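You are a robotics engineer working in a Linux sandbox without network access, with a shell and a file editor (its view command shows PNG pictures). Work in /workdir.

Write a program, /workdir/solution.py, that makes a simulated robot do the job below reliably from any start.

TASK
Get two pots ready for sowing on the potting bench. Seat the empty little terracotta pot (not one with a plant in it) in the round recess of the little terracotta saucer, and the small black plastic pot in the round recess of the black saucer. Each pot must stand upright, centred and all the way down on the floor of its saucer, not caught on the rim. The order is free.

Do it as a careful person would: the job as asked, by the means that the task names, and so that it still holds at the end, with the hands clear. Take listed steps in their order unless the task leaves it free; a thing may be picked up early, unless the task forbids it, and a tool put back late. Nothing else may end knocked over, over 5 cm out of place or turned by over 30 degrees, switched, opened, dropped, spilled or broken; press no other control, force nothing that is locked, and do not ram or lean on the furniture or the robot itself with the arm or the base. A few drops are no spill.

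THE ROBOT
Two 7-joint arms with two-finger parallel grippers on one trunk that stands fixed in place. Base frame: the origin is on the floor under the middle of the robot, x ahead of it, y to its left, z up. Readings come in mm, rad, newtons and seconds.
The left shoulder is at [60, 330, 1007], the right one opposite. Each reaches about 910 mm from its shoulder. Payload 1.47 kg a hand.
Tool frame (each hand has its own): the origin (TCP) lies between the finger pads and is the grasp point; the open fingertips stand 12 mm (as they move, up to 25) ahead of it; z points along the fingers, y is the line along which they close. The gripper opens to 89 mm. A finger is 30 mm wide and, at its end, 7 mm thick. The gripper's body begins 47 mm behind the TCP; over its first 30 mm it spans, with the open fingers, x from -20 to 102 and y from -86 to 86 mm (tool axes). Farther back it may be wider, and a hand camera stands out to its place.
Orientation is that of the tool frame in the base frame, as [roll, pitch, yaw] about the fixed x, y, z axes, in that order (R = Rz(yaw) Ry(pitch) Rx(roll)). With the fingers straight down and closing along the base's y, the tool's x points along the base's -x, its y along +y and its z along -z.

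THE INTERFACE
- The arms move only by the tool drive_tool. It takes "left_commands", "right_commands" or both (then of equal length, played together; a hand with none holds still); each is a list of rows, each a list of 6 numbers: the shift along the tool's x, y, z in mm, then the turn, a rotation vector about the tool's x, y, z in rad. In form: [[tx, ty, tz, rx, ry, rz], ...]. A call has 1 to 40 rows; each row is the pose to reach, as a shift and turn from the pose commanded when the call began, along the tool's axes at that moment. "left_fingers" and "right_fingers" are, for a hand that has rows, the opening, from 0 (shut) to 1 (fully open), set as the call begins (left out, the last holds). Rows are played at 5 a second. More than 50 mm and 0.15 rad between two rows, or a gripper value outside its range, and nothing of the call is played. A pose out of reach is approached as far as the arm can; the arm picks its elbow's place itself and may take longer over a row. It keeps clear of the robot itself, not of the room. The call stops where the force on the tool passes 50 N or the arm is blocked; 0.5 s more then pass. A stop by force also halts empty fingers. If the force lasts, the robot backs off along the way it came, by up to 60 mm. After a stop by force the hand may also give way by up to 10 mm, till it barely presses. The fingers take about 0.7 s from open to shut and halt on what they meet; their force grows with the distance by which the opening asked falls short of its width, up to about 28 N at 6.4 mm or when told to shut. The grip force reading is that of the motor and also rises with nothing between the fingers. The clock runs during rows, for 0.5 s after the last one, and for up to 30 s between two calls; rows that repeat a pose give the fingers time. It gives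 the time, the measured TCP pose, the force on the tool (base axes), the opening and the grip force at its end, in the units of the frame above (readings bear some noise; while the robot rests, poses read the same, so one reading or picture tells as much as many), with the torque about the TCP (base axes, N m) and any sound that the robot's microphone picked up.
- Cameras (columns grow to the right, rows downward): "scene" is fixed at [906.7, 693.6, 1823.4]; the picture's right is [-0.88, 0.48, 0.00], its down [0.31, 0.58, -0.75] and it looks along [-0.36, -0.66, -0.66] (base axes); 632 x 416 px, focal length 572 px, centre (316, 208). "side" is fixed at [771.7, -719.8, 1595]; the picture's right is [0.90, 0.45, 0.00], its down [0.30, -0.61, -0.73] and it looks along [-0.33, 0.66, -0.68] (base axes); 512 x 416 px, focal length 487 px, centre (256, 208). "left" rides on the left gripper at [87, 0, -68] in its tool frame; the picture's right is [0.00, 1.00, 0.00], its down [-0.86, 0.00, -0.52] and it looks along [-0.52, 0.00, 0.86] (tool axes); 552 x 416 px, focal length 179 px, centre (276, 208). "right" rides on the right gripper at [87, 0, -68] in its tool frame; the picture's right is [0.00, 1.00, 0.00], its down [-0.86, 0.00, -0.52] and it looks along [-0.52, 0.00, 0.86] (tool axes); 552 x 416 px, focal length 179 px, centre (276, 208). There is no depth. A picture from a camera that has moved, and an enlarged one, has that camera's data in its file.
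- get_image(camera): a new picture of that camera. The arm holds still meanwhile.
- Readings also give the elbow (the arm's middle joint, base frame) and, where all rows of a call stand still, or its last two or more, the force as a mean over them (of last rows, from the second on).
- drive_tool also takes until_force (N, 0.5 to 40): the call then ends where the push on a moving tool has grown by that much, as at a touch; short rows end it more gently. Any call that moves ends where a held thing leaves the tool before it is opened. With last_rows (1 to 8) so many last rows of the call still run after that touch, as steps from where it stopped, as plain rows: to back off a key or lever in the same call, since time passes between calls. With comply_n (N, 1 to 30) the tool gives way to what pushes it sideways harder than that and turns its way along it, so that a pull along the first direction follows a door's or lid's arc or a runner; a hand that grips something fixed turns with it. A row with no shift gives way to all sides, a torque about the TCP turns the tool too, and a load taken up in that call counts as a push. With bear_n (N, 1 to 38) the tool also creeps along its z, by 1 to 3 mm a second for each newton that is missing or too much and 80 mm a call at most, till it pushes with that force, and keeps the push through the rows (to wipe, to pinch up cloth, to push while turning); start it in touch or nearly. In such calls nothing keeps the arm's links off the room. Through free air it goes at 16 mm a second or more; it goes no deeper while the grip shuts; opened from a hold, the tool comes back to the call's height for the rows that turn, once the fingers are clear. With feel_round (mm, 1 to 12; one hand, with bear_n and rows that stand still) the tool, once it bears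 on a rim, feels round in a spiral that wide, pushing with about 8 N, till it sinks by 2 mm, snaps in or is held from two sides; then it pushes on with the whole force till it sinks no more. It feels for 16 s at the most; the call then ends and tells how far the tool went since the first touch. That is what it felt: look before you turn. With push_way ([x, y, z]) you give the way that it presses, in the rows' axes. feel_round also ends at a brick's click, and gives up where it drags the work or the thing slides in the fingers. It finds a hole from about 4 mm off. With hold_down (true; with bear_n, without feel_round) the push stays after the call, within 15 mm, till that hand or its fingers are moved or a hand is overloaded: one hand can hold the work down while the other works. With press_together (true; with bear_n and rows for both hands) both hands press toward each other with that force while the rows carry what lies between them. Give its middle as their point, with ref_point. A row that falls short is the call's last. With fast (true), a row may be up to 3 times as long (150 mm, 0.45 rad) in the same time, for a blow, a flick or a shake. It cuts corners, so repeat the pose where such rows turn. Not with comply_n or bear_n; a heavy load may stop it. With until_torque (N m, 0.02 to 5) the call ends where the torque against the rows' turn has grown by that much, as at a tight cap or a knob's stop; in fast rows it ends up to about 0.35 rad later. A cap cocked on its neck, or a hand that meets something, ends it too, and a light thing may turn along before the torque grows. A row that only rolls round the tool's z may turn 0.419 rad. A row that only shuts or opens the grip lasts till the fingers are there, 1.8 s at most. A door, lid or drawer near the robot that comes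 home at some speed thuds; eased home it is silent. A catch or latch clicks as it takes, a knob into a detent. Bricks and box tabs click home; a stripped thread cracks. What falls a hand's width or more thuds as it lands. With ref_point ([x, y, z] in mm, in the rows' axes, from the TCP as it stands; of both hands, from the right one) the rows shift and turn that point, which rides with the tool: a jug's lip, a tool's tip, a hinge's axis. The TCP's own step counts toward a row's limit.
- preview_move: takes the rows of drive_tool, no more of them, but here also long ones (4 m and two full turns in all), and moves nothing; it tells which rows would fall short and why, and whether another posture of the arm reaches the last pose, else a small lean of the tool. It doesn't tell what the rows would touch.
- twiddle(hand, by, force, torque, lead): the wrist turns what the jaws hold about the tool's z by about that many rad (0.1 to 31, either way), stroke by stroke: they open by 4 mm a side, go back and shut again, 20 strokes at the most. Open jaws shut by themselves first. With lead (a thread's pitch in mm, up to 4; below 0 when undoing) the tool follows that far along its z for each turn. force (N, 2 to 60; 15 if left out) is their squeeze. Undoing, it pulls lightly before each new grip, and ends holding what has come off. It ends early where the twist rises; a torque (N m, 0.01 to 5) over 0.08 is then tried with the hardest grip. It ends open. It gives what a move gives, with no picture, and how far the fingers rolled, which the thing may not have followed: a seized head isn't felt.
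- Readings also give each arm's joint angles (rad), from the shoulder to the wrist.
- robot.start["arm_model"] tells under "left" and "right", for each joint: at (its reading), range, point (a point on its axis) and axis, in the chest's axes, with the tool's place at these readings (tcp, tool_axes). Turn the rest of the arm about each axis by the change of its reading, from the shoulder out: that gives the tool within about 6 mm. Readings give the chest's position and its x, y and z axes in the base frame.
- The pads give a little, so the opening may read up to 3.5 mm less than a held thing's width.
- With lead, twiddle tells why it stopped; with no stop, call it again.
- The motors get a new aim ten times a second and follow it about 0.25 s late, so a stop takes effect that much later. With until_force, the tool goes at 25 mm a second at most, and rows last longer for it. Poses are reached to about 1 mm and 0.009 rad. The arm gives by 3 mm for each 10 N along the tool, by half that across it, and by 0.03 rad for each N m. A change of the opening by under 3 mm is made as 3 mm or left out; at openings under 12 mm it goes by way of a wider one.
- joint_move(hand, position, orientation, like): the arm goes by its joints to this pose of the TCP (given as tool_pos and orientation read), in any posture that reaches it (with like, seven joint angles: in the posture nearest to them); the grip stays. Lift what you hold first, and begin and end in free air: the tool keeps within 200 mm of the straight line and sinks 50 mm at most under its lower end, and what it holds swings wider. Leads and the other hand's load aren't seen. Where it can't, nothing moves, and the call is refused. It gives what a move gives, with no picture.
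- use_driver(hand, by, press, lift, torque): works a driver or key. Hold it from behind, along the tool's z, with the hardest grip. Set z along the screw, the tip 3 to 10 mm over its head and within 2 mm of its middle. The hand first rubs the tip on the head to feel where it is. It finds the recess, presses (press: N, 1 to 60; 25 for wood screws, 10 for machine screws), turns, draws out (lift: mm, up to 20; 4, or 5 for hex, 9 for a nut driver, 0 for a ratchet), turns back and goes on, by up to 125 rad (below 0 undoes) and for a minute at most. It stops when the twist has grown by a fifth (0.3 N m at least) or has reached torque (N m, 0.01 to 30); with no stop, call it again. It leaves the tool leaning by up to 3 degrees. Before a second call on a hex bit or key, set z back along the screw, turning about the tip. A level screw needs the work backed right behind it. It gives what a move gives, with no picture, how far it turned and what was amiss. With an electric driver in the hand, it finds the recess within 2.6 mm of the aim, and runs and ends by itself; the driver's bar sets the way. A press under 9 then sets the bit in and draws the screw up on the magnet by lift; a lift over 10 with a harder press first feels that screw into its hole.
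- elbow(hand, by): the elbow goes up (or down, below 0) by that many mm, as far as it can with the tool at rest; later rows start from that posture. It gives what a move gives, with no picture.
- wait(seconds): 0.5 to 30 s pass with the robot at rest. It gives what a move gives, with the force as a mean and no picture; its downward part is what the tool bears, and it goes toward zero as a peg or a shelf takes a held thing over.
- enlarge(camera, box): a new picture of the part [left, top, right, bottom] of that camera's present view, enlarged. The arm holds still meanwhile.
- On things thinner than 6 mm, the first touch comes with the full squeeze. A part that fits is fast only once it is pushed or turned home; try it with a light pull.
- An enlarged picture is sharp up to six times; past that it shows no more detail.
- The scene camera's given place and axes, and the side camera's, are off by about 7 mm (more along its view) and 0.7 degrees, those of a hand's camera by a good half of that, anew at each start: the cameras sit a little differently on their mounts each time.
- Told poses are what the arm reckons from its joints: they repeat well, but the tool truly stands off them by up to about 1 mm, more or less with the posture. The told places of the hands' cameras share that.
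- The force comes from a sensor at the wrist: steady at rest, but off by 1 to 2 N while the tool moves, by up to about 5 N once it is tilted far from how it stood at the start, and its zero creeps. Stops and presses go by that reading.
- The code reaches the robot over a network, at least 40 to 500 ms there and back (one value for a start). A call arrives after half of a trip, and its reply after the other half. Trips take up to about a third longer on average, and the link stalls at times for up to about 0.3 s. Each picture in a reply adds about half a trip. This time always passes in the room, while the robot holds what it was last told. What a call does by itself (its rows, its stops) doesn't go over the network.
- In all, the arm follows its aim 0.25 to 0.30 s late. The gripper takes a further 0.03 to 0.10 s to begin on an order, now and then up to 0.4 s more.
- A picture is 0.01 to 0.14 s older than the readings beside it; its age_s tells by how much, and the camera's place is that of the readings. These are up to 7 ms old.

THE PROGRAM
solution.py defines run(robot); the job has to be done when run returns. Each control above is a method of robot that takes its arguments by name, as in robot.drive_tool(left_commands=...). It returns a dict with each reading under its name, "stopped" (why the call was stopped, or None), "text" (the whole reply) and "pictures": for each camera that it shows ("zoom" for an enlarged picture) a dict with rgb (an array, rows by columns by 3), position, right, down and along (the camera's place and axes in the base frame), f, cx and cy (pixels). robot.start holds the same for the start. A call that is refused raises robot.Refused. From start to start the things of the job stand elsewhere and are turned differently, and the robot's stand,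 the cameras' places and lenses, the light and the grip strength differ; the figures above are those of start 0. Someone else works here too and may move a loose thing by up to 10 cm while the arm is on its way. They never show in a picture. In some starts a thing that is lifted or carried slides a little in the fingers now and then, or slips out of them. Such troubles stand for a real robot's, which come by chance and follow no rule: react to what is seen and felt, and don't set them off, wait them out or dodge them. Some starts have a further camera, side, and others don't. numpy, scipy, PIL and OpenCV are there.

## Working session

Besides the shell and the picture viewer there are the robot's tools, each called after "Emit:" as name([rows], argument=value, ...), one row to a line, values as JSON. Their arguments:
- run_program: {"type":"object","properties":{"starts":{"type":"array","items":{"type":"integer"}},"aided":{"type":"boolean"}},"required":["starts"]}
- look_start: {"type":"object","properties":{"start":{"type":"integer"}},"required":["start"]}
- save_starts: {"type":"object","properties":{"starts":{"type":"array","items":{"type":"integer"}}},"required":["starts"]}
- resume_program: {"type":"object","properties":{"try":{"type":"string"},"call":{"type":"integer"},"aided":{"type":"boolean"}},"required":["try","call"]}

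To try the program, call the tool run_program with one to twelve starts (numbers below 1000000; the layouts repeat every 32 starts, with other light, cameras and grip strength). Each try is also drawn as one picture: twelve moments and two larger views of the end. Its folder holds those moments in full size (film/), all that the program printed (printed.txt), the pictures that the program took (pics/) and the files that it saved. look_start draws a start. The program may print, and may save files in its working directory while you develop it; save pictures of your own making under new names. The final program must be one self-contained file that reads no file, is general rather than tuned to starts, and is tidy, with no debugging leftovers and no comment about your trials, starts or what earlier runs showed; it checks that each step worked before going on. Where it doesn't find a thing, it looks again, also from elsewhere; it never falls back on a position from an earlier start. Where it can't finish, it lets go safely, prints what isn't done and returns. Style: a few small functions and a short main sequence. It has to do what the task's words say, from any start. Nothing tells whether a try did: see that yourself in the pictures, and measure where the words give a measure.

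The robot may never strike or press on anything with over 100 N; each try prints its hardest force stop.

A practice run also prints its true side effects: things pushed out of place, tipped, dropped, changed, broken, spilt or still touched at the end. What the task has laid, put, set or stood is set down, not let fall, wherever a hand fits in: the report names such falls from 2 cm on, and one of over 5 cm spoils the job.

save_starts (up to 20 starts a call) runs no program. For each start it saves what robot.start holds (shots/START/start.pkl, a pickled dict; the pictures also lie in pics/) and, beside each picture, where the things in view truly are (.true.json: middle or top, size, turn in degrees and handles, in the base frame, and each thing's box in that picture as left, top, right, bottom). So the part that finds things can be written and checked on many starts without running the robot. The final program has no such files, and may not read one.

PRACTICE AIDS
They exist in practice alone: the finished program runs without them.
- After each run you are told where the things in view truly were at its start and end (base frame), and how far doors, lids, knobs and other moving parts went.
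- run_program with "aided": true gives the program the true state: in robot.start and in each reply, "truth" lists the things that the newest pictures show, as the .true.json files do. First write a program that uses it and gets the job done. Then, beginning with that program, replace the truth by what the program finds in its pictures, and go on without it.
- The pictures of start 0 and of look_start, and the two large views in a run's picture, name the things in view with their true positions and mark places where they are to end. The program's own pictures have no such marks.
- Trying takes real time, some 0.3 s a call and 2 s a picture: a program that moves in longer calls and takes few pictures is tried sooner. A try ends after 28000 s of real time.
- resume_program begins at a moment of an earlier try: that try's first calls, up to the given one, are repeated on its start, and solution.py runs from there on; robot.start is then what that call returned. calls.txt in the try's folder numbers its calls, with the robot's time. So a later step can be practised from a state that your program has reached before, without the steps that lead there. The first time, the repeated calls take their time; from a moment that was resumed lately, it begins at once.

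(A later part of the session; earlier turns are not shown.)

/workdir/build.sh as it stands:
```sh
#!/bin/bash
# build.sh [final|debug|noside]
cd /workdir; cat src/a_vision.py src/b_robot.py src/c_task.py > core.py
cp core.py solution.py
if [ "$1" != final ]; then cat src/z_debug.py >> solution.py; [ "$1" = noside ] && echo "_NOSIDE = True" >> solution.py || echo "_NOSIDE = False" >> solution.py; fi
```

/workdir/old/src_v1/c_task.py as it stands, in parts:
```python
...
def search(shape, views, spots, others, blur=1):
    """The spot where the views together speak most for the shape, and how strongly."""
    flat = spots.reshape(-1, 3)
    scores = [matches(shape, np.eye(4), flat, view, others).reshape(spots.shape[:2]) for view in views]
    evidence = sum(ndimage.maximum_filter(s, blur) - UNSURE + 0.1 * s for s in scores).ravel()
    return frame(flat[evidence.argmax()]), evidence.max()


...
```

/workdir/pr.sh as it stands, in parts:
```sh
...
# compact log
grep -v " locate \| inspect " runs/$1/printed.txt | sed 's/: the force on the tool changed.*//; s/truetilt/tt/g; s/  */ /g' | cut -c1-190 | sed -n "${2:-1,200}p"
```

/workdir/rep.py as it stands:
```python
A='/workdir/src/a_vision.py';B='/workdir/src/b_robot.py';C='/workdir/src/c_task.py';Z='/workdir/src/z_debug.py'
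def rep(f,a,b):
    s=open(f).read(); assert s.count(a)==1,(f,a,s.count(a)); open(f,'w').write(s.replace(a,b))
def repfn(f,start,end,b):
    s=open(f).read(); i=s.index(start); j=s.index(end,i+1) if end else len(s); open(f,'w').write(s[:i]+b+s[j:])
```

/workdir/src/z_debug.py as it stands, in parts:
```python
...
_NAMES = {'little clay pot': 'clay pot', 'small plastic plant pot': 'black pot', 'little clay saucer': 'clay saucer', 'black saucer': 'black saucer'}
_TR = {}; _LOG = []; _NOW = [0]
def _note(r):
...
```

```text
start 1: the program ran to its end; ended at 102 s after 81 calls; force stops 0; side effects: none; picture: runs/009_start1/film.png
truly, at the start (base frame, mm): little clay pot middle [327.0, 443.0, 930.0], turned -4.0 degrees; clay saucer top [716.0, 273.0, 886.0], turned 33.0 degrees; small plastic plant pot middle [669.0, 536.0, 928.0], turned 24.0 degrees; black saucer top [419.0, 306.0, 884.0], turned -42.0 degrees; black saucer middle [419.0, 306.0, 890.0], turned -42.0 degrees; yellow bowl of vinegar middle [381.0, 706.0, 910.0], turned 45.0 degrees; funnel middle [579.0, 677.0, 942.0], turned -45.0 degrees; plant food pump middle [418.0, 842.0, 1114.0], slid to -0.0 (shut 0.0, open 13.0); white measuring bowl middle [149.0, 700.0, 906.0], turned 45.0 degrees; liquid plant food middle [430.0, 854.0, 985.0], turned 45.0 degrees
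truly, at the end (base frame, mm): little clay pot middle [715.0, 273.0, 936.0], turned -95.0 degrees; clay saucer top [716.0, 273.0, 886.0], turned 33.0 degrees; small plastic plant pot middle [419.0, 306.0, 932.0], turned 84.0 degrees; black saucer top [419.0, 306.0, 884.0], turned -42.0 degrees; plant food pump middle [418.0, 842.0, 1114.0], slid to -0.0 (shut 0.0, open 13.0); yellow bowl of vinegar middle [381.0, 706.0, 910.0], turned 45.0 degrees; black saucer middle [419.0, 306.0, 890.0], turned -42.0 degrees; white measuring bowl middle [149.0, 700.0, 906.0], turned 45.0 degrees; funnel middle [579.0, 677.0, 942.0], turned -45.0 degrees; liquid plant food middle [430.0, 854.0, 985.0], turned 45.0 degrees
truly, parts that move: plant food pump slides from 0 (shut) to 13 (open) mm: -0 at the start, -0 to -0 on the way, -0 at the end; left potting bench drawer slides from 0 (shut) to 385 (open) mm: 0 at the start, 0 to 0 on the way, 0 at the end; right potting bench drawer slides from 0 (shut) to 385 (open) mm: 0 at the start, 0 to 0 on the way, 0 at the end
 0.1  0.1]
[38] make_plan black pot left direct True cost 0.9 posture [520.7   1.6] pitch 0
[42] locate black pot near [666 529] -> [669.2 536.1 880. ] tilt 0.1 ERR [0.2 0.1 0. ] truetilt 0 [0.98, 0.85, 0.93]
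[42] locate clay pot near [715 273] -> [711.1 276.9 885.9] tilt 0.0 ERR [-3.9  3.9  0.4] truetilt 0 [0.95, 0.86, nan]
[42] locate clay saucer near [715 273] -> [708.4 278.3 880. ] tilt 0.0 ERR [-7.6  5.3  0. ] truetilt 0 [0.82, 0.94, nan]
[42] locate black saucer near [418 306] -> [418.1 314.5 879.9] tilt 0.0 ERR [-0.9  8.5 -0.1] truetilt 0 [1.0, 1.0, nan]
[42] is_seated black pot False off [251.1 221.7  -4. ]
[45] measure black pot [668.9 536.4 879.8] tilt 0.2 ERR [-0.1  0.3 -0.2] truetilt 0 0.88
   #47 68.7 left n4 [623.2, 517.9, 968.7] F[0.1, 0.1, 0.2] op10.4  
[51] measure black pot [668.1 535.7 911.9] tilt 2.0 ERR [-0.3  0.3 -1.1] truetilt 2 0.97
[51] inspect True rim in tool [ -0.1 -51.1   3.6]
[55] measure black pot [417.2 316.  905.8] tilt 0.6 ERR [ 0.7  0.9 -0.2] truetilt 1 0.98 | black saucer [419.  307.  879.9] tilt 0.0 ERR [-0.   1.  -0.1] truetilt 0 1.00
[55] inspect True rim in tool [  1.4 -50.5  12.3]
[59] measure black pot [419.3 307.1 915.8] tilt 0.2 ERR [ 0.5  1.1 -0.2] truetilt 1 0.99 | black saucer [419.3 307.2 879.9] tilt 0.0 ERR [ 0.3  1.2 -0.1] truetilt 0 1.00
[59] inspect True rim in tool [  1.6 -50.6  12.3]
[63] measure black pot [419.4 307.  893.2] tilt 0.5 ERR [0.  0.9 0.2] truetilt 1 0.97 | black saucer [419.2 307.  879.9] tilt 0.0 ERR [ 0.2  1.  -0.1] truetilt 0 1.00
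[63] inspect True rim in tool [  1.3 -50.4  12.8]
   #65 85.9 left n15 [410.5, 255.6, 984.4] F[-0.1, 0.6, 0.6] op5.2 stopped in row 8 (left hand): the force on the tool changed by as much as was asked; the commanded pose now li 
[70] measure black pot [419.2 306.7 884. ] tilt 0.1 ERR [0.2 0.8 0. ] truetilt 0 0.89 | black saucer [419.1 306.8 879.9] tilt 0.0 ERR [ 0.1  0.8 -0.1] truetilt 0 0.99
[70] is_seated black pot True off [ 0.1 -0.1  0. ]
[79] measure clay pot [711.3 275.6 886.1] tilt 0.1 ERR [-3.7  2.7  0.6] truetilt 0 1.00 | clay saucer [711.6 275.4 879.9] tilt 0.0 ERR [-4.4  2.4 -0.1] truetilt 0 1.00
[79] is_seated clay pot True off [-0.3  0.2  0.1]
[81] measure black pot [418.3 305.5 883.9] tilt 0.2 ERR [-0.6 -0.4 -0.1] truetilt 0 0.96 | black saucer [418.6 305.6 879.9] tilt 0.0 ERR [-0.4 -0.4 -0.1] truetilt 0 0.99
[81] is_seated black pot True off [-0.2 -0.1 -0.1]
The clay pot is seated in the clay saucer.
The black pot is seated in the black saucer.

start 5: the program ran to its end; ended at 101 s after 77 calls; force stops 0; side effects: none; picture: runs/009_start5/film.png
truly, at the start (base frame, mm): little clay pot middle [522.0, 177.0, 930.0], turned -116.0 degrees; clay saucer top [576.0, -350.0, 886.0], turned 67.0 degrees; small plastic plant pot middle [764.0, -106.0, 928.0], turned 31.0 degrees; black saucer top [526.0, -149.0, 884.0], turned -10.0 degrees; black saucer middle [526.0, -149.0, 890.0], turned -10.0 degrees; little clay saucer middle [576.0, -350.0, 890.0], turned 67.0 degrees; white measuring bowl middle [600.0, 340.0, 906.0], turned 0.0 degrees
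truly, at the end (base frame, mm): little clay pot middle [576.0, -350.0, 936.0], turned 167.0 degrees; clay saucer top [576.0, -350.0, 886.0], turned 67.0 degrees; small plastic plant pot middle [525.0, -149.0, 932.0], turned 27.0 degrees; black saucer top [526.0, -149.0, 884.0], turned -10.0 degrees; scrubbing brush middle [599.0, 553.0, 922.0], turned -70.0 degrees; little clay saucer middle [576.0, -350.0, 890.0], turned 67.0 degrees
truly, parts that move: plant food pump slides from 0 (shut) to 13 (open) mm: -0 at the start, -0 to -0 on the way, -0 at the end; right potting bench drawer slides from 0 (shut) to 385 (open) mm: 0 at the start, 0 to 0 on the way, 0 at the end
t right direct True cost 1.1 posture [553.   -1.5] pitch 0
[38] locate clay pot near [523 173] -> [522.6 177.4 880. ] tilt 0.1 ERR [0.5 0.4 0.5] truetilt 0 [0.86, 0.93, 0.92]
[38] locate black pot near [ 525 -148] -> [ 529.6 -139.7  884. ] tilt 0.0 ERR [ 4.5  9.3 -0. ] truetilt 0 [0.74, 0.97, nan]
[38] locate clay saucer near [ 571 -348] -> [ 579.8 -337.4  880. ] tilt 0.0 ERR [ 3.8 12.6 -0. ] truetilt 0 [0.92, 1.0, nan]
[38] locate black saucer near [ 526 -149] -> [ 527.4 -144.6  880. ] tilt 0.0 ERR [ 1.4  4.4 -0. ] truetilt 0 [0.96, nan, nan]
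[38] is_seated clay pot False off [-57.2 514.8  -6. ]
[41] measure clay pot [522.4 177.3 879.6] tilt 0.4 ERR [0.1 0.4 0.1] truetilt 0 0.97
   #43 64.7 right n4 [489.0, 138.5, 974.4] F[-0.9, 0.3, 1.3] op11.9  
[47] measure clay pot [518.7 175.1 913.7] tilt 1.7 ERR [ 0.6  0.3 -0.8] truetilt 2 1.00
[47] inspect True rim in tool [ 0.4 50.1  4.1]
[51] measure clay pot [ 576.2 -336.5  916. ] tilt 0.2 ERR [-0.7  1.6  0.5] truetilt 1 1.00 | clay saucer [ 575.4 -349.5  879.9] tilt 0.0 ERR [-0.6  0.5 -0.1] truetilt 0 1.00
[51] inspect True rim in tool [ 0.7 48.6  4.6]
[55] measure clay pot [ 575.8 -350.6  915.9] tilt 0.2 ERR [-0.1  1.6  0.4] truetilt 1 1.00 | clay saucer [ 575.7 -350.1  879.8] tilt 0.0 ERR [-0.3 -0.1 -0.2] truetilt 0 1.00
[55] inspect True rim in tool [ 0.3 49.5  4.7]
[59] measure clay pot [ 574.9 -349.5  894.8] tilt 0.3 ERR [-1.1  1.2  0.3] truetilt 1 1.00 | clay saucer [ 575.2 -349.7  879.9] tilt 0.0 ERR [-0.8  0.3 -0.1] truetilt 0 0.98
[59] inspect True rim in tool [ 0.4 48.6  4.2]
   #61 83.6 right n15 [530.9, -329.4, 981.9] F[-0.4, 0.3, -1.5] op11.6 stopped in row 8 (right hand): the force on the tool changed by as much as was asked; the commanded pose now l 
[66] measure clay pot [ 575.4 -349.6  886. ] tilt 0.2 ERR [-0.7  0.3  0.5] truetilt 0 1.00 | clay saucer [ 575.5 -349.6  880. ] tilt 0.0 ERR [-0.5  0.4 -0. ] truetilt 0 0.97
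[66] is_seated clay pot True off [-0.1  0.1 -0. ]
[75] measure clay pot [ 574.7 -347.8  886.2] tilt 0.1 ERR [-1.4  2.1  0.7] truetilt 0 1.00 | clay saucer [ 574.6 -348.4  879.7] tilt 0.0 ERR [-1.4  1.6 -0.3] truetilt 0 0.94
[75] is_seated clay pot True off [0.  0.6 0.2]
[77] measure black pot [ 523.4 -144.5  883.8] tilt 0.2 ERR [-1.7  4.4 -0.2] truetilt 0 0.94 | black saucer [ 524.2 -145.2  879.8] tilt 0.0 ERR [-1.8  3.8 -0.2] truetilt 0 0.99
[77] is_seated black pot True off [-0.7  0.7 -0.2]
The clay pot is seated in the clay saucer.
The black pot is seated in the black saucer.

start 6: the program ran to its end; ended at 100 s after 80 calls; force stops 0; side effects: none; picture: runs/009_start6/film.png
truly, at the start (base frame, mm): little clay pot middle [608.0, 113.0, 930.0], turned -101.0 degrees; clay saucer top [700.0, -352.0, 886.0], turned 178.0 degrees; small plastic plant pot middle [538.0, -295.0, 928.0], turned 145.0 degrees; black saucer top [701.0, -197.0, 884.0], turned -94.0 degrees; scrubbing brush middle [599.0, 503.0, 922.0], turned -70.0 degrees; white measuring bowl middle [600.0, 290.0, 906.0], turned 0.0 degrees
truly, at the end (base frame, mm): little clay pot middle [700.0, -354.0, 936.0], turned -124.0 degrees; clay saucer top [700.0, -352.0, 886.0], turned 178.0 degrees; small plastic plant pot middle [703.0, -198.0, 932.0], turned 161.0 degrees; black saucer top [701.0, -197.0, 884.0], turned -94.0 degrees; scrubbing brush middle [599.0, 503.0, 922.0], turned -70.0 degrees
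truly, parts that move: left potting bench drawer slides from 0 (shut) to 385 (open) mm: 0 at the start, 0 to 0 on the way, 0 at the end; plant food pump slides from 0 (shut) to 13 (open) mm: -0 at the start, -0 to -0 on the way, -0 at the end
0.0 ERR [ 0.1 -3.   0.3] truetilt 0 1.00 | clay saucer [ 700.9 -355.8  880.1] tilt 0.0 ERR [ 0.9 -3.8  0.1] truetilt 0 1.00
[41] is_seated clay pot True off [-0.8 -1.2 -0.2]
[41] make_plan black pot right direct True cost 0.6 posture [381.8  -1.5] pitch 0
[45] locate black pot near [ 542 -289] -> [ 538.8 -295.   880. ] tilt 0.1 ERR [ 0.8  0.  -0. ] truetilt 0 [0.94, 0.97, 0.95]
[45] locate clay pot near [ 700 -357] -> [ 701.  -354.9  885.8] tilt 0.1 ERR [ 1.  -1.   0.3] truetilt 0 [0.92, 0.88, 0.88]
[45] locate clay saucer near [ 700 -355] -> [ 699.1 -351.4  880. ] tilt 0.0 ERR [-0.9  0.6 -0. ] truetilt 0 [0.63, 0.87, 0.84]
[45] locate black saucer near [ 702 -192] -> [ 702.8 -196.7  879.9] tilt 0.1 ERR [ 1.8  0.3 -0.1] truetilt 0 [1.0, 1.0, 0.97]
[45] is_seated black pot False off [-164.   -98.2   -4. ]
[48] measure black pot [ 539.2 -295.3  879.7] tilt 0.2 ERR [ 1.4 -0.4 -0.3] truetilt 0 0.95
   #50 71.6 right n4 [490.9, -288.8, 970.6] F[-0.2, 0.6, 3.1] op9.1  
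[54] measure black pot [ 539.5 -292.8  913.3] tilt 1.8 ERR [ 1.6 -0.7 -0.7] truetilt 2 0.97
[54] inspect True rim in tool [ 0.9 52.   3.1]
[58] measure black pot [ 702.2 -196.6  916.8] tilt 0.4 ERR [0.4 0.1 0.8] truetilt 0 0.97 | black saucer [ 702.1 -197.3  879.9] tilt 0.0 ERR [ 1.1 -0.3 -0.1] truetilt 0 1.00
[58] inspect True rim in tool [ 1.3 51.8  2.3]
[62] measure black pot [ 701.2 -196.5  892.6] tilt 0.2 ERR [0.3 0.4 0.6] truetilt 1 0.97 | black saucer [ 701.8 -197.2  880. ] tilt 0.0 ERR [ 0.8 -0.2 -0. ] truetilt 0 1.00
[62] inspect True rim in tool [ 1.5 51.2  2.3]
   #64 83.5 right n15 [652.2, -206.4, 974.8] F[0.5, 0.4, 1.0] op9.1 stopped in row 8 (right hand): the force on the tool changed by as much as was asked; the commanded pose now l 
[69] measure black pot [ 703.4 -197.7  884.1] tilt 0.1 ERR [0.5 0.2 0.1] truetilt 0 0.96 | black saucer [ 702.1 -197.   879.8] tilt 0.0 ERR [ 1.1  0.  -0.2] truetilt 0 1.00
[69] is_seated black pot True off [ 1.3 -0.7  0.1]
[78] measure clay pot [ 700.8 -357.4  885.9] tilt 0.0 ERR [ 0.8 -3.5  0.4] truetilt 0 0.99 | clay saucer [ 701.6 -356.1  880.1] tilt 0.0 ERR [ 1.6 -4.1  0.1] truetilt 0 1.00
[78] is_seated clay pot True off [-0.8 -1.4 -0.1]
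[80] measure black pot [ 703.6 -203.   884. ] tilt 0.1 ERR [ 0.6 -5.  -0. ] truetilt 0 0.97 | black saucer [ 702.3 -202.6  880. ] tilt 0.0 ERR [ 1.3 -5.6  0. ] truetilt 0 0.98
[80] is_seated black pot True off [ 1.3 -0.4 -0. ]
The clay pot is seated in the clay saucer.
The black pot is seated in the black saucer.

start 9: the program ran to its end; ended at 104 s after 73 calls; force stops 0; side effects: none; picture: runs/009_start9/film.png
truly, at the start (base frame, mm): little clay pot middle [532.0, 234.0, 930.0], turned 75.0 degrees; clay saucer top [779.0, -301.0, 886.0], turned 49.0 degrees; small plastic plant pot middle [717.0, -27.0, 928.0], turned 20.0 degrees; black saucer top [528.0, 4.0, 884.0], turned 9.0 degrees; black saucer middle [528.0, 4.0, 890.0], turned 9.0 degrees; white measuring bowl middle [600.0, 390.0, 906.0], turned 0.0 degrees
truly, at the end (base frame, mm): little clay pot middle [779.0, -301.0, 936.0], turned 28.0 degrees; clay saucer top [779.0, -301.0, 886.0], turned 49.0 degrees; small plastic plant pot middle [526.0, 4.0, 932.0], turned 4.0 degrees; black saucer top [528.0, 4.0, 884.0], turned 9.0 degrees; scrubbing brush middle [599.0, 603.0, 922.0], turned -70.0 degrees; white measuring bowl middle [600.0, 390.0, 906.0], turned 0.0 degrees
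truly, parts that move: right potting bench drawer slides from 0 (shut) to 385 (open) mm: 0 at the start, 0 to 0 on the way, 0 at the end; left potting bench drawer slides from 0 (shut) to 385 (open) mm: 0 at the start, 0 to 0 on the way, 0 at the end
  0. ]
[30] make_plan clay pot right direct True cost 3.3 posture [599.3  -1.5] pitch 0
[34] locate clay pot near [533 230] -> [532.  234.8 880.1] tilt 0.1 ERR [0.  0.7 0.6] truetilt 0 [0.94, 0.97, 0.96]
[34] locate black pot near [528   3] -> [525.4   6.6 884. ] tilt 0.0 ERR [-0.6  2.5  0. ] truetilt 0 [0.96, 0.97, 0.94]
[34] locate clay saucer near [ 774 -282] -> [ 778.3 -290.1  880. ] tilt 0.0 ERR [-0.7 10.8 -0. ] truetilt 0 [1.0, 1.0, nan]
[34] locate black saucer near [529   3] -> [527.9   4.9 880. ] tilt 0.0 ERR [-0.1  0.9 -0. ] truetilt 0 [nan, 0.99, nan]
[34] is_seated clay pot False off [-246.3  524.9   -5.9]
[37] measure clay pot [532.2 234.9 880.2] tilt 0.3 ERR [0.1 0.6 0.7] truetilt 0 0.93
   #39 62.4 right n4 [498.8, 195.6, 974.6] F[-0.5, 0.7, 0.4] op12.1  
[43] measure clay pot [530.3 231.6 914.9] tilt 1.7 ERR [0.4 0.6 0.3] truetilt 2 1.00
[43] inspect True rim in tool [-0.3 50.6  2.8]
[47] measure clay pot [ 777.2 -291.   908.4] tilt 0.4 ERR [ 1.2 -0.3 -0.1] truetilt 0 1.00 | clay saucer [ 779.7 -300.4  880.1] tilt 0.0 ERR [0.7 0.6 0.1] truetilt 0 0.99
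[47] inspect True rim in tool [-0.5 51.5  8.7]
[51] measure clay pot [ 780.2 -300.4  916. ] tilt 0.4 ERR [ 1.4  0.4 -0.5] truetilt 0 1.00 | clay saucer [ 779.8 -300.5  880.1] tilt 0.1 ERR [0.8 0.5 0.1] truetilt 0 1.00
[51] inspect True rim in tool [-1.1 52.3  9.1]
[55] measure clay pot [ 779.8 -300.9  895.2] tilt 0.2 ERR [ 1.8  0.3 -0.3] truetilt 0 1.00 | clay saucer [ 780.3 -300.5  880.1] tilt 0.0 ERR [1.4 0.5 0.1] truetilt 0 0.99
[55] inspect True rim in tool [-0.6 51.9  8.7]
   #57 83.5 right n15 [727.8, -303.5, 984.7] F[0.2, 0.0, -1.1] op12.1 stopped in row 9 (right hand): the force on the tool changed by as much as was asked; the commanded pose now l 
[62] measure clay pot [ 780.  -300.3  886. ] tilt 0.2 ERR [1.1 0.6 0.5] truetilt 0 1.00 | clay saucer [ 780.  -300.3  880.1] tilt 0.0 ERR [1.  0.7 0.1] truetilt 0 0.99
[62] is_seated clay pot True off [-0.1  0.  -0. ]
[71] measure clay pot [ 779.1 -302.   885.9] tilt 0.2 ERR [ 0.2 -1.   0.4] truetilt 0 1.00 | clay saucer [ 779.2 -302.2  880. ] tilt 0.0 ERR [ 0.2 -1.2 -0. ] truetilt 0 1.00
[71] is_seated clay pot True off [-0.1  0.2 -0.1]
[73] measure black pot [524.9   2.5 883.7] tilt 0.1 ERR [-1.  -1.5 -0.3] truetilt 0 0.94 | black saucer [525.9   2.6 879.9] tilt 0.0 ERR [-2.1 -1.4 -0.1] truetilt 0 1.00
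[73] is_seated black pot True off [-1.  -0.1 -0.3]
The clay pot is seated in the clay saucer.
The black pot is seated in the black saucer.

start 10: the program ran to its end; ended at 96 s after 73 calls; force stops 0; side effects: none; picture: runs/009_start10/film.png
truly, at the start (base frame, mm): little clay pot middle [556.0, 147.0, 930.0], turned 110.0 degrees; clay saucer top [547.0, -339.0, 886.0], turned 127.0 degrees; small plastic plant pot middle [811.0, -247.0, 928.0], turned 83.0 degrees; black saucer top [561.0, -138.0, 884.0], turned 23.0 degrees; little clay saucer middle [547.0, -339.0, 890.0], turned 127.0 degrees; black saucer middle [561.0, -138.0, 890.0], turned 23.0 degrees
truly, at the end (base frame, mm): little clay pot middle [547.0, -339.0, 936.0], turned 86.0 degrees; clay saucer top [547.0, -339.0, 886.0], turned 127.0 degrees; small plastic plant pot middle [561.0, -138.0, 932.0], turned 133.0 degrees; black saucer top [561.0, -138.0, 884.0], turned 23.0 degrees; scrubbing brush middle [599.0, 553.0, 922.0], turned -70.0 degrees; little clay saucer middle [547.0, -339.0, 890.0], turned 127.0 degrees
truly, parts that move: left potting bench drawer slides from 0 (shut) to 385 (open) mm: 0 at the start, 0 to 0 on the way, 0 at the end; plant food pump slides from 0 (shut) to 13 (open) mm: -0 at the start, -0 to -0 on the way, -0 at the end
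.1] tilt 0.2 ERR [-0.1  1.4  0.6] truetilt 0 1.00 | clay saucer [ 546.9 -337.9  879.9] tilt 0.0 ERR [-0.1  1.1 -0.1] truetilt 0 1.00
[34] is_seated clay pot True off [-0.1  0.3  0.1]
[34] make_plan black pot right direct True cost 3.6 posture [609.4  -0.9] pitch -14
[38] locate black pot near [ 812 -251] -> [ 811.2 -245.6  880.1] tilt 0.0 ERR [0.2 1.4 0.1] truetilt 0 [0.92, 0.95, 0.97]
[38] locate clay pot near [ 546 -337] -> [ 543.4 -338.9  886. ] tilt 0.0 ERR [-3.6  0.1  0.5] truetilt 0 [0.99, 1.0, nan]
[38] locate clay saucer near [ 546 -337] -> [ 544.8 -337.4  880. ] tilt 0.0 ERR [-2.2  1.6 -0. ] truetilt 0 [1.0, 1.0, nan]
[38] locate black saucer near [ 559 -140] -> [ 560.7 -137.2  880. ] tilt 0.0 ERR [-0.3  0.8 -0. ] truetilt 0 [1.0, 1.0, 0.97]
[38] is_seated black pot False off [ 250.5 -108.3   -3.9]
[41] measure black pot [ 811.6 -246.3  879.8] tilt 0.3 ERR [ 0.8  0.8 -0.2] truetilt 0 0.84
   #43 64.6 right n4 [767.0, -225.4, 969.1] F[0.1, -0.1, 0.1] op9.9  
[47] measure black pot [ 813.9 -244.3  916.9] tilt 1.5 ERR [ 0.8  0.9 -0.1] truetilt 1 0.95
[47] inspect True rim in tool [ 5.1 50.2 -0.1]
[51] measure black pot [ 561.2 -136.8  916.2] tilt 0.1 ERR [0.3 1.2 0.2] truetilt 1 0.95 | black saucer [ 560.9 -137.1  879.9] tilt 0.0 ERR [-0.1  0.9 -0.1] truetilt 0 1.00
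[51] inspect True rim in tool [ 5.  50.4 -0.9]
[55] measure black pot [ 561.2 -137.   893.3] tilt 0.2 ERR [0.1 1.  0.3] truetilt 1 0.97 | black saucer [ 561.2 -137.   879.9] tilt 0.0 ERR [ 0.2  1.  -0.1] truetilt 0 1.00
[55] inspect True rim in tool [ 5.  50.5 -1. ]
   #57 78.3 right n15 [515.8, -158.0, 972.8] F[0.1, 0.0, 0.3] op9.9 stopped in row 8 (right hand): the force on the tool changed by as much as was asked; the commanded pose now l 
[62] measure black pot [ 561.3 -137.   884.1] tilt 0.2 ERR [0.4 1.2 0.1] truetilt 0 0.96 | black saucer [ 560.9 -136.6  880. ] tilt 0.0 ERR [-0.1  1.4 -0. ] truetilt 0 1.00
[62] is_seated black pot True off [ 0.4 -0.4  0.1]
[71] measure clay pot [ 548.  -337.3  886. ] tilt 0.2 ERR [1.2 1.8 0.5] truetilt 0 0.99 | clay saucer [ 548.2 -337.7  879.7] tilt 0.0 ERR [ 1.2  1.3 -0.3] truetilt 0 1.00
[71] is_seated clay pot True off [-0.1  0.4  0. ]
[73] measure black pot [ 562.4 -135.7  883.9] tilt 0.3 ERR [ 1.5  2.5 -0.1] truetilt 0 0.97 | black saucer [ 561.9 -135.2  879.9] tilt 0.0 ERR [ 0.9  2.8 -0.1] truetilt 0 1.00
[73] is_seated black pot True off [ 0.5 -0.5 -0.1]
The clay pot is seated in the clay saucer.
The black pot is seated in the black saucer.

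start 11: the program ran to its end; ended at 106 s after 72 calls; force stops 0; side effects: none; picture: runs/009_start11/film.png
truly, at the start (base frame, mm): little clay pot middle [568.0, 153.0, 930.0], turned -112.0 degrees; clay saucer top [636.0, -346.0, 886.0], turned 1.0 degrees; small plastic plant pot middle [700.0, -185.0, 928.0], turned 174.0 degrees; black saucer top [694.0, -47.0, 884.0], turned 14.0 degrees; scrubbing brush middle [649.0, 603.0, 922.0], turned -70.0 degrees; white measuring bowl middle [650.0, 390.0, 906.0], turned 0.0 degrees; little clay saucer middle [636.0, -346.0, 890.0], turned 1.0 degrees
truly, at the end (base frame, mm): little clay pot middle [635.0, -346.0, 936.0], turned -143.0 degrees; clay saucer top [636.0, -346.0, 886.0], turned 1.0 degrees; small plastic plant pot middle [694.0, -47.0, 932.0], turned -166.0 degrees; black saucer top [694.0, -47.0, 884.0], turned 14.0 degrees
truly, parts that move: left potting bench drawer slides from 0 (shut) to 385 (open) mm: 0 at the start, 0 to 0 on the way, 0 at the end; right potting bench drawer slides from 0 (shut) to 385 (open) mm: 0 at the start, 0 to 0 on the way, 0 at the end
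 0.0, 0.0]
[33] locate black pot near [ 707 -180] -> None [0.0, 0.0, 0.0]
[33] locate black pot near [ 790 -150] -> [ 789.4 -154.1  879.9] tilt 0.1 ERR [ 1.5 -1.1 -0.1] truetilt 0 [0.95, 0.95, 0.95]
[33] make_plan black pot right direct True cost 2.9 posture [605.   -1.1] pitch -14
[37] locate black pot near [ 789 -154] -> [ 788.6 -154.4  880. ] tilt 0.0 ERR [ 0.6 -1.4  0. ] truetilt 0 [0.96, 0.97, 0.88]
[37] locate clay pot near [ 636 -346] -> [ 637.7 -347.6  886. ] tilt 0.0 ERR [ 2.7 -1.6  0.5] truetilt 0 [nan, 0.89, nan]
[37] locate clay saucer near [ 637 -346] -> [ 636.4 -346.   880. ] tilt 0.0 ERR [0.4 0.  0. ] truetilt 0 [nan, 0.89, 0.96]
[37] locate black saucer near [695 -48] -> [694.9 -47.2 880. ] tilt 0.0 ERR [ 0.9 -0.2  0. ] truetilt 0 [1.0, nan, 1.0]
[37] is_seated black pot False off [  93.7 -107.3   -4. ]
[40] measure black pot [ 789.  -154.3  880.5] tilt 0.2 ERR [ 0.9 -1.1  0.5] truetilt 0 0.91
   #42 67.1 right n4 [741.8, -141.6, 968.9] F[-0.2, 0.1, -0.2] op9.2  
[46] measure black pot [ 795.  -152.5  920. ] tilt 4.5 ERR [ 0.5 -1.1  0.8] truetilt 5 0.96
[46] inspect True rim in tool [ 4.8 48.3 -3.8]
[50] measure black pot [694.2 -47.9 915.9] tilt 0.2 ERR [ 1.3 -0.8  0.9] truetilt 0 0.96 | black saucer [694.9 -47.7 880. ] tilt 0.0 ERR [ 0.9 -0.7 -0. ] truetilt 0 1.00
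[50] inspect True rim in tool [ 4.3 48.7 -4. ]
[54] measure black pot [696.7 -52.4 891. ] tilt 4.1 ERR [ 1.7 -1.2  0.9] truetilt 4 0.97 | black saucer [695.1 -47.5 880. ] tilt 0.0 ERR [ 1.1 -0.5 -0. ] truetilt 0 1.00
[54] inspect True rim in tool [ 5.7 48.1 -0.9]
   #56 83.7 right n15 [647.5, -52.6, 975.9] F[0.2, 0.1, 0.1] op8.4 stopped in row 8 (right hand): the force on the tool changed by as much as was asked; the commanded pose now l 
[61] measure black pot [695.3 -48.  884.1] tilt 0.1 ERR [ 1.2 -1.   0.1] truetilt 0 0.98 | black saucer [695.1 -47.5 879.9] tilt 0.0 ERR [ 1.1 -0.5 -0.1] truetilt 0 1.00
[61] is_seated black pot True off [ 0.1 -0.4  0.1]
[70] measure clay pot [ 637.8 -348.5  886.1] tilt 0.1 ERR [ 2.7 -2.6  0.6] truetilt 0 1.00 | clay saucer [ 638.5 -348.9  879.8] tilt 0.0 ERR [ 2.5 -2.9 -0.2] truetilt 0 1.00
[70] is_seated clay pot True off [-0.7  0.4  0.1]
[72] measure black pot [694.7 -50.  883.7] tilt 0.1 ERR [ 0.7 -3.1 -0.3] truetilt 0 0.92 | black saucer [694.9 -49.5 879.7] tilt 0.0 ERR [ 0.9 -2.5 -0.3] truetilt 0 1.00
[72] is_seated black pot True off [-0.2 -0.5 -0.3]
The clay pot is seated in the clay saucer.
The black pot is seated in the black saucer.

start 12: the program ran to its end; ended at 118 s after 86 calls; force stops 0; side effects: none; picture: runs/009_start12/film.png
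truly, at the start (base frame, mm): little clay pot middle [766.0, -114.0, 930.0], turned -107.0 degrees; clay saucer top [550.0, -376.0, 886.0], turned -102.0 degrees; small plastic plant pot middle [786.0, -370.0, 928.0], turned -53.0 degrees; black saucer top [541.0, -211.0, 884.0], turned -118.0 degrees; black saucer middle [541.0, -211.0, 890.0], turned -118.0 degrees; little clay saucer middle [550.0, -376.0, 890.0], turned -102.0 degrees; yellow bowl of vinegar middle [800.0, 91.0, 910.0], turned 0.0 degrees; white measuring bowl middle [600.0, 340.0, 906.0], turned 0.0 degrees
truly, at the end (base frame, mm): little clay pot middle [550.0, -376.0, 936.0], turned -109.0 degrees; small plastic plant pot middle [540.0, -211.0, 932.0], turned -51.0 degrees; black saucer top [541.0, -211.0, 884.0], turned -118.0 degrees; scrubbing brush middle [599.0, 553.0, 922.0], turned -70.0 degrees; little clay saucer middle [550.0, -376.0, 890.0], turned -102.0 degrees
truly, parts that move: plant food pump slides from 0 (shut) to 13 (open) mm: -0 at the start, -0 to -0 on the way, -0 at the end; right potting bench drawer slides from 0 (shut) to 385 (open) mm: 0 at the start, 0 to 0 on the way, 0 at the end; left potting bench drawer slides from 0 (shut) to 385 (open) mm: 0 at the start, 0 to 0 on the way, 0 at the end
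tilt 0.1 ERR [1.3 1.1 0.4] truetilt 0 1.00 | clay saucer [ 551.3 -375.1  880. ] tilt 0.0 ERR [ 1.3  0.9 -0. ] truetilt 0 1.00
[47] is_seated clay pot True off [ 0.   0.1 -0.1]
[47] make_plan black pot right direct True cost 2.6 posture [604.5  -1.6] pitch 0
[51] locate black pot near [ 787 -364] -> [ 785.9 -367.9  880. ] tilt 0.0 ERR [-0.1  2.1 -0. ] truetilt 0 [0.94, 0.96, 0.92]
[51] locate clay pot near [ 551 -374] -> [ 551.  -373.5  886. ] tilt 0.0 ERR [1.  2.5 0.5] truetilt 0 [nan, 0.98, 0.16]
[51] locate clay saucer near [ 551 -375] -> [ 550.2 -374.8  880. ] tilt 0.0 ERR [0.3 1.2 0. ] truetilt 0 [nan, 0.93, 0.93]
[51] locate black saucer near [ 543 -210] -> [ 542.6 -209.2  879.9] tilt 0.0 ERR [ 1.6  1.8 -0.1] truetilt 0 [0.84, 1.0, nan]
[51] is_seated black pot False off [ 243.3 -158.7   -4. ]
[54] measure black pot [ 786.3 -368.4  879.1] tilt 0.4 ERR [ 0.6  1.8 -0.9] truetilt 0 0.90
   #56 87.5 right n4 [737.3, -364.9, 968.4] F[0.1, -0.1, 0.5] op10.3  
[60] measure black pot [ 786.8 -368.1  915.6] tilt 0.9 ERR [ 0.8  1.6 -1.4] truetilt 1 0.92
[60] inspect True rim in tool [ 1.7 50.1 -0.5]
[64] measure black pot [ 542.8 -210.   916. ] tilt 0.2 ERR [ 0.6  1.1 -1. ] truetilt 0 0.96 | black saucer [ 541.3 -209.5  879.9] tilt 0.0 ERR [ 0.3  1.5 -0.1] truetilt 0 1.00
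[64] inspect True rim in tool [ 1.7 50.3 -0.8]
[68] measure black pot [ 540.1 -209.4  893.1] tilt 0.5 ERR [ 0.6  1.5 -0.9] truetilt 0 0.95 | black saucer [ 541.3 -209.4  879.9] tilt 0.0 ERR [ 0.3  1.6 -0.1] truetilt 0 1.00
[68] inspect True rim in tool [ 2.1 50.3 -0.8]
   #70 101.3 right n15 [492.3, -207.5, 972.3] F[0.1, 0.1, 0.4] op10.3 stopped in row 9 (right hand): the force on the tool changed by as much as was asked; the commanded pose now l 
[75] measure black pot [ 540.8 -209.1  883.7] tilt 0.1 ERR [ 0.8  1.9 -0.3] truetilt 0 0.94 | black saucer [ 541.1 -209.3  880.1] tilt 0.0 ERR [0.1 1.7 0.1] truetilt 0 1.00
[75] is_seated black pot True off [-0.3  0.2 -0.3]
[84] measure clay pot [ 552.6 -375.3  886. ] tilt 0.1 ERR [2.6 0.7 0.5] truetilt 0 0.99 | clay saucer [ 552.5 -375.5  879.9] tilt 0.0 ERR [ 2.5  0.5 -0.1] truetilt 0 1.00
[84] is_seated clay pot True off [ 0.   0.1 -0. ]
[86] measure black pot [ 541.5 -209.8  883.6] tilt 0.1 ERR [ 1.5  1.3 -0.4] truetilt 0 0.94 | black saucer [ 541.8 -209.7  880. ] tilt 0.0 ERR [ 0.8  1.3 -0. ] truetilt 0 0.99
[86] is_seated black pot True off [-0.3 -0.1 -0.4]
The clay pot is seated in the clay saucer.
The black pot is seated in the black saucer.

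start 14: the program ran to its end; ended at 91 s after 73 calls; force stops 0; side effects: none; picture: runs/009_start14/film.png
truly, at the start (base frame, mm): little clay pot middle [582.0, 132.0, 930.0], turned 94.0 degrees; clay saucer top [534.0, -442.0, 886.0], turned 96.0 degrees; small plastic plant pot middle [714.0, -113.0, 928.0], turned -142.0 degrees; black saucer top [544.0, -194.0, 884.0], turned -79.0 degrees; black saucer middle [544.0, -194.0, 890.0], turned -79.0 degrees; little clay saucer middle [534.0, -442.0, 890.0], turned 96.0 degrees; white measuring bowl middle [600.0, 290.0, 906.0], turned 0.0 degrees
truly, at the end (base frame, mm): little clay pot middle [534.0, -441.0, 936.0], turned 62.0 degrees; clay saucer top [534.0, -442.0, 886.0], turned 96.0 degrees; small plastic plant pot middle [544.0, -194.0, 932.0], turned -143.0 degrees; black saucer top [544.0, -194.0, 884.0], turned -79.0 degrees; little clay saucer middle [534.0, -442.0, 890.0], turned 96.0 degrees; scrubbing brush middle [599.0, 503.0, 922.0], turned -70.0 degrees
truly, parts that move: plant food pump slides from 0 (shut) to 13 (open) mm: -0 at the start, -0 to -0 on the way, -0 at the end; left potting bench drawer slides from 0 (shut) to 385 (open) mm: 0 at the start, 0 to 0 on the way, 0 at the end; right potting bench drawer slides from 0 (shut) to 385 (open) mm: 0 at the start, 0 to 0 on the way, 0 at the end
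re black pot [ 545.4 -192.8  884.1] tilt 0.1 ERR [1.3 1.3 0.1] truetilt 0 0.93 | black saucer [ 545.3 -193.1  879.9] tilt 0.0 ERR [ 1.3  0.8 -0.1] truetilt 0 1.00
[34] is_seated black pot True off [0.1 0.4 0.1]
[34] make_plan clay pot right direct True cost 1.5 posture [570.3  -1.3] pitch 0
[38] locate clay pot near [582 137] -> [582.6 132.4 879.9] tilt 0.0 ERR [0.6 0.3 0.4] truetilt 0 [0.93, 0.97, 0.94]
[38] locate black pot near [ 545 -192] -> [ 542.8 -197.7  884. ] tilt 0.0 ERR [-1.2 -3.7  0. ] truetilt 0 [0.94, 0.96, nan]
[38] locate clay saucer near [ 534 -439] -> [ 533.2 -446.3  880. ] tilt 0.0 ERR [-0.8 -4.3  0. ] truetilt 0 [1.0, 0.97, nan]
[38] locate black saucer near [ 545 -193] -> [ 543.2 -197.2  880. ] tilt 0.0 ERR [-0.8 -3.2  0. ] truetilt 0 [1.0, nan, nan]
[38] is_seated clay pot False off [ 49.4 578.7  -6.1]
[41] measure clay pot [583.1 131.9 879.5] tilt 0.2 ERR [ 1.1 -0.3 -0. ] truetilt 0 1.00
   #43 58.6 right n4 [537.1, 110.4, 973.7] F[0.0, 0.5, 1.0] op11.9  
[47] measure clay pot [580.  129.7 914.9] tilt 1.7 ERR [0.4 0.3 0.3] truetilt 2 1.00
[47] inspect True rim in tool [-0.1 51.3  2.6]
[51] measure clay pot [ 532.2 -445.6  913.8] tilt 0.1 ERR [ 0.3  0.4 -0.7] truetilt 0 1.00 | clay saucer [ 534.9 -440.9  880.1] tilt 0.1 ERR [0.9 1.1 0.1] truetilt 0 0.99
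[51] inspect True rim in tool [ 0.4 50.6  3.2]
[55] measure clay pot [ 534.6 -440.3  895.5] tilt 0.1 ERR [0.7 0.7 0. ] truetilt 0 1.00 | clay saucer [ 535.1 -441.   880. ] tilt 0.1 ERR [1.1 1.  0. ] truetilt 0 0.99
[55] inspect True rim in tool [ 0.5 51.3  2.7]
   #57 74.7 right n15 [485.1, -436.2, 979.5] F[0.6, 0.5, -1.8] op11.6 stopped in row 8 (right hand): the force on the tool changed by as much as was asked; the commanded pose now l 
[62] measure clay pot [ 535.6 -441.2  885.8] tilt 0.1 ERR [ 1.6 -0.1  0.3] truetilt 0 1.00 | clay saucer [ 535.2 -441.1  880.2] tilt 0.0 ERR [1.2 0.9 0.2] truetilt 0 0.92
[62] is_seated clay pot True off [ 0.3 -0.1 -0.2]
[71] measure clay pot [ 534.3 -442.9  886. ] tilt 0.1 ERR [ 0.3 -1.8  0.5] truetilt 0 1.00 | clay saucer [ 533.8 -444.1  879.8] tilt 0.0 ERR [-0.2 -2.1 -0.2] truetilt 0 0.99
[71] is_seated clay pot True off [ 0.4  1.2 -0. ]
[73] measure black pot [ 544.6 -195.4  883.6] tilt 0.1 ERR [ 0.6 -1.3 -0.4] truetilt 0 0.92 | black saucer [ 544.7 -195.2  879.9] tilt 0.0 ERR [ 0.7 -1.2 -0.1] truetilt 0 1.00
[73] is_seated black pot True off [-0.1 -0.2 -0.4]
The clay pot is seated in the clay saucer.
The black pot is seated in the black saucer.

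start 15: the program ran to its end; ended at 107 s after 73 calls; force stops 0; side effects: none; picture: runs/009_start15/film.png
truly, at the start (base frame, mm): little clay pot middle [594.0, 167.0, 930.0], turned -22.0 degrees; clay saucer top [560.0, -279.0, 886.0], turned -61.0 degrees; small plastic plant pot middle [758.0, -287.0, 928.0], turned -75.0 degrees; black saucer top [609.0, -100.0, 884.0], turned 116.0 degrees; little clay saucer middle [560.0, -279.0, 890.0], turned -61.0 degrees; black saucer middle [609.0, -100.0, 890.0], turned 116.0 degrees; white measuring bowl middle [600.0, 340.0, 906.0], turned 0.0 degrees
truly, at the end (base frame, mm): little clay pot middle [561.0, -279.0, 936.0], turned -56.0 degrees; clay saucer top [560.0, -279.0, 886.0], turned -61.0 degrees; small plastic plant pot middle [610.0, -101.0, 932.0], turned -28.0 degrees; black saucer top [609.0, -100.0, 884.0], turned 116.0 degrees; scrubbing brush middle [599.0, 553.0, 922.0], turned -70.0 degrees
truly, parts that move: left potting bench drawer slides from 0 (shut) to 385 (open) mm: 0 at the start, 0 to 0 on the way, 0 at the end; plant food pump slides from 0 (shut) to 13 (open) mm: -0 at the start, -0 to -0 on the way, -0 at the end
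ilt 0.1 ERR [0.5 1.3 0.8] truetilt 0 1.00 | clay saucer [ 560.9 -277.2  879.4] tilt 0.0 ERR [ 0.9  1.8 -0.6] truetilt 0 0.99
[34] is_seated clay pot True off [ 0.7 -0.4  0.3]
[34] make_plan black pot right direct True cost 2.2 posture [593.3  -0.9] pitch 0
[38] locate black pot near [ 760 -291] -> [ 758.9 -286.2  880. ] tilt 0.0 ERR [ 0.9  0.9 -0. ] truetilt 0 [0.96, 0.89, 0.94]
[38] locate clay pot near [ 561 -277] -> [ 562.9 -279.1  885.9] tilt 0.0 ERR [ 1.9 -0.1  0.4] truetilt 0 [0.77, 0.93, 0.17]
[38] locate clay saucer near [ 560 -277] -> [ 563.6 -278.1  880. ] tilt 0.0 ERR [3.6 0.9 0. ] truetilt 0 [nan, 0.85, 0.59]
[38] locate black saucer near [607 -88] -> [610.1 -99.  879.9] tilt 0.0 ERR [ 1.1  1.  -0.1] truetilt 0 [0.86, 0.8, 0.93]
[38] is_seated black pot False off [ 148.8 -187.1   -4. ]
[41] measure black pot [ 758.8 -286.7  879.3] tilt 0.3 ERR [ 1.   0.3 -0.7] truetilt 0 0.90
   #43 70.2 right n4 [714.4, -264.6, 968.5] F[-0.2, -0.1, 0.1] op10.5  
[47] measure black pot [ 760.4 -287.1  915.3] tilt 0.7 ERR [ 1.   0.4 -1.7] truetilt 0 0.98
[47] inspect True rim in tool [ 0.8 50.2 -0. ]
[51] measure black pot [ 609.2 -100.   918. ] tilt 0.8 ERR [ 0.6 -0.5 -0. ] truetilt 1 0.94 | black saucer [ 609.7 -100.4  879.8] tilt 0.0 ERR [ 0.7 -0.4 -0.2] truetilt 0 1.00
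[51] inspect True rim in tool [ 0.7 50.  -1.9]
[55] measure black pot [608.4 -99.3 892.7] tilt 0.4 ERR [-0.3  0.5 -0.3] truetilt 0 0.99 | black saucer [ 609.7 -100.3  879.9] tilt 0.0 ERR [ 0.7 -0.3 -0.1] truetilt 0 0.89
[55] inspect True rim in tool [ 1.2 49.8 -2. ]
   #57 86.0 right n15 [563.9, -117.5, 972.4] F[0.3, -0.1, 0.4] op10.5 stopped in row 8 (right hand): the force on the tool changed by as much as was asked; the commanded pose now l 
[62] measure black pot [ 610.1 -100.5  884. ] tilt 0.1 ERR [ 0.   0.5 -0. ] truetilt 0 0.97 | black saucer [ 609.3 -100.4  879.9] tilt 0.0 ERR [ 0.3 -0.4 -0.1] truetilt 0 0.99
[62] is_seated black pot True off [ 0.8 -0.1 -0. ]
[71] measure clay pot [ 561.9 -281.4  886. ] tilt 0.1 ERR [ 0.8 -2.4  0.5] truetilt 0 1.00 | clay saucer [ 561.4 -282.1  879.8] tilt 0.0 ERR [ 1.4 -3.1 -0.2] truetilt 0 1.00
[71] is_seated clay pot True off [ 0.5  0.7 -0. ]
[73] measure black pot [ 609.1 -107.   884. ] tilt 0.1 ERR [-1. -6. -0.] truetilt 0 0.97 | black saucer [ 608.2 -107.   879.8] tilt 0.0 ERR [-0.8 -7.  -0.2] truetilt 0 1.00
[73] is_seated black pot True off [ 0.9 -0.  -0. ]
The clay pot is seated in the clay saucer.
The black pot is seated in the black saucer.
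```

```bash
cd /workdir && grep -l "Looking again" runs/009_*/printed.txt; grep -h "Looking again" runs/009_*/printed.txt; grep -H "rim in tool" runs/009_*/printed.txt | python -c "
import sys,re
for l in sys.stdin:
    v=[float(x) for x in re.search(r'tool \[(.*)\]',l).group(1).split()]
    if v[2]>6: print(l.strip())
"; grep -H "sound\|thud" runs/009_*/printed.txt | cut -c1-200 | head; cat pr.sh; ls runs/009_start1
python - <<'E'
from rep import *
rep(Z,"_TR = {};","""import builtins as _bi
_OUT = open('dbg.txt', 'w')
def print(*a):
    _bi.print(*a, file=_OUT, flush=True)
    if not str(a[0]).startswith(('[', '   #')): _bi.print(*a)
_TR = {};""")
E
sed -i 's/printed.txt/dbg.txt/' pr.sh; ./build.sh noside
```

```text
runs/009_start12/printed.txt
runs/009_start13/printed.txt
Looking again: the right arm did not get there: stopped in row 8 (right hand): the force on the tool changed by as much as was asked; the commanded pose now lies on the row's line, as far along as the tool got
Looking again: the left arm did not get there: stopped in row 7 (left hand): the force on the tool changed by as much as was asked; the commanded pose now lies on the row's line, as far along as the tool got
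runs/009_start1/printed.txt:[55] inspect True rim in tool [  1.4 -50.5  12.3]
runs/009_start1/printed.txt:[59] inspect True rim in tool [  1.6 -50.6  12.3]
runs/009_start1/printed.txt:[63] inspect True rim in tool [  1.3 -50.4  12.8]
runs/009_start12/printed.txt:[28] inspect True rim in tool [ -0.3 -51.    8.7]
runs/009_start12/printed.txt:[32] inspect True rim in tool [ -0.4 -49.8   8.1]
runs/009_start12/printed.txt:[36] inspect True rim in tool [ -0.  -49.4   8.1]
runs/009_start12/printed.txt:[40] inspect True rim in tool [  0.2 -49.5   7.8]
runs/009_start15/printed.txt:[19] inspect True rim in tool [ 1.7 49.5  7. ]
runs/009_start15/printed.txt:[23] inspect True rim in tool [ 1.7 49.8  6.7]
runs/009_start15/printed.txt:[27] inspect True rim in tool [ 1.6 50.1  6.4]
runs/009_start6/printed.txt:[26] inspect True rim in tool [  1.9 -49.9   8.9]
runs/009_start6/printed.txt:[30] inspect True rim in tool [  1.6 -50.1   9.4]
runs/009_start6/printed.txt:[34] inspect True rim in tool [  1.5 -50.    9.4]
runs/009_start9/printed.txt:[47] inspect True rim in tool [-0.5 51.5  8.7]
runs/009_start9/printed.txt:[51] inspect True rim in tool [-1.1 52.3  9.1]
runs/009_start9/printed.txt:[55] inspect True rim in tool [-0.6 51.9  8.7]
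#!/bin/bash
# compact log
grep -v " locate \| inspect " runs/$1/printed.txt | sed 's/: the force on the tool changed.*//; s/truetilt/tt/g; s/  */ /g' | cut -c1-190 | sed -n "${2:-1,200}p"
calls.txt
film
film.png
log.pkl
mc.pkl
pics
printed.txt
solution.py
```

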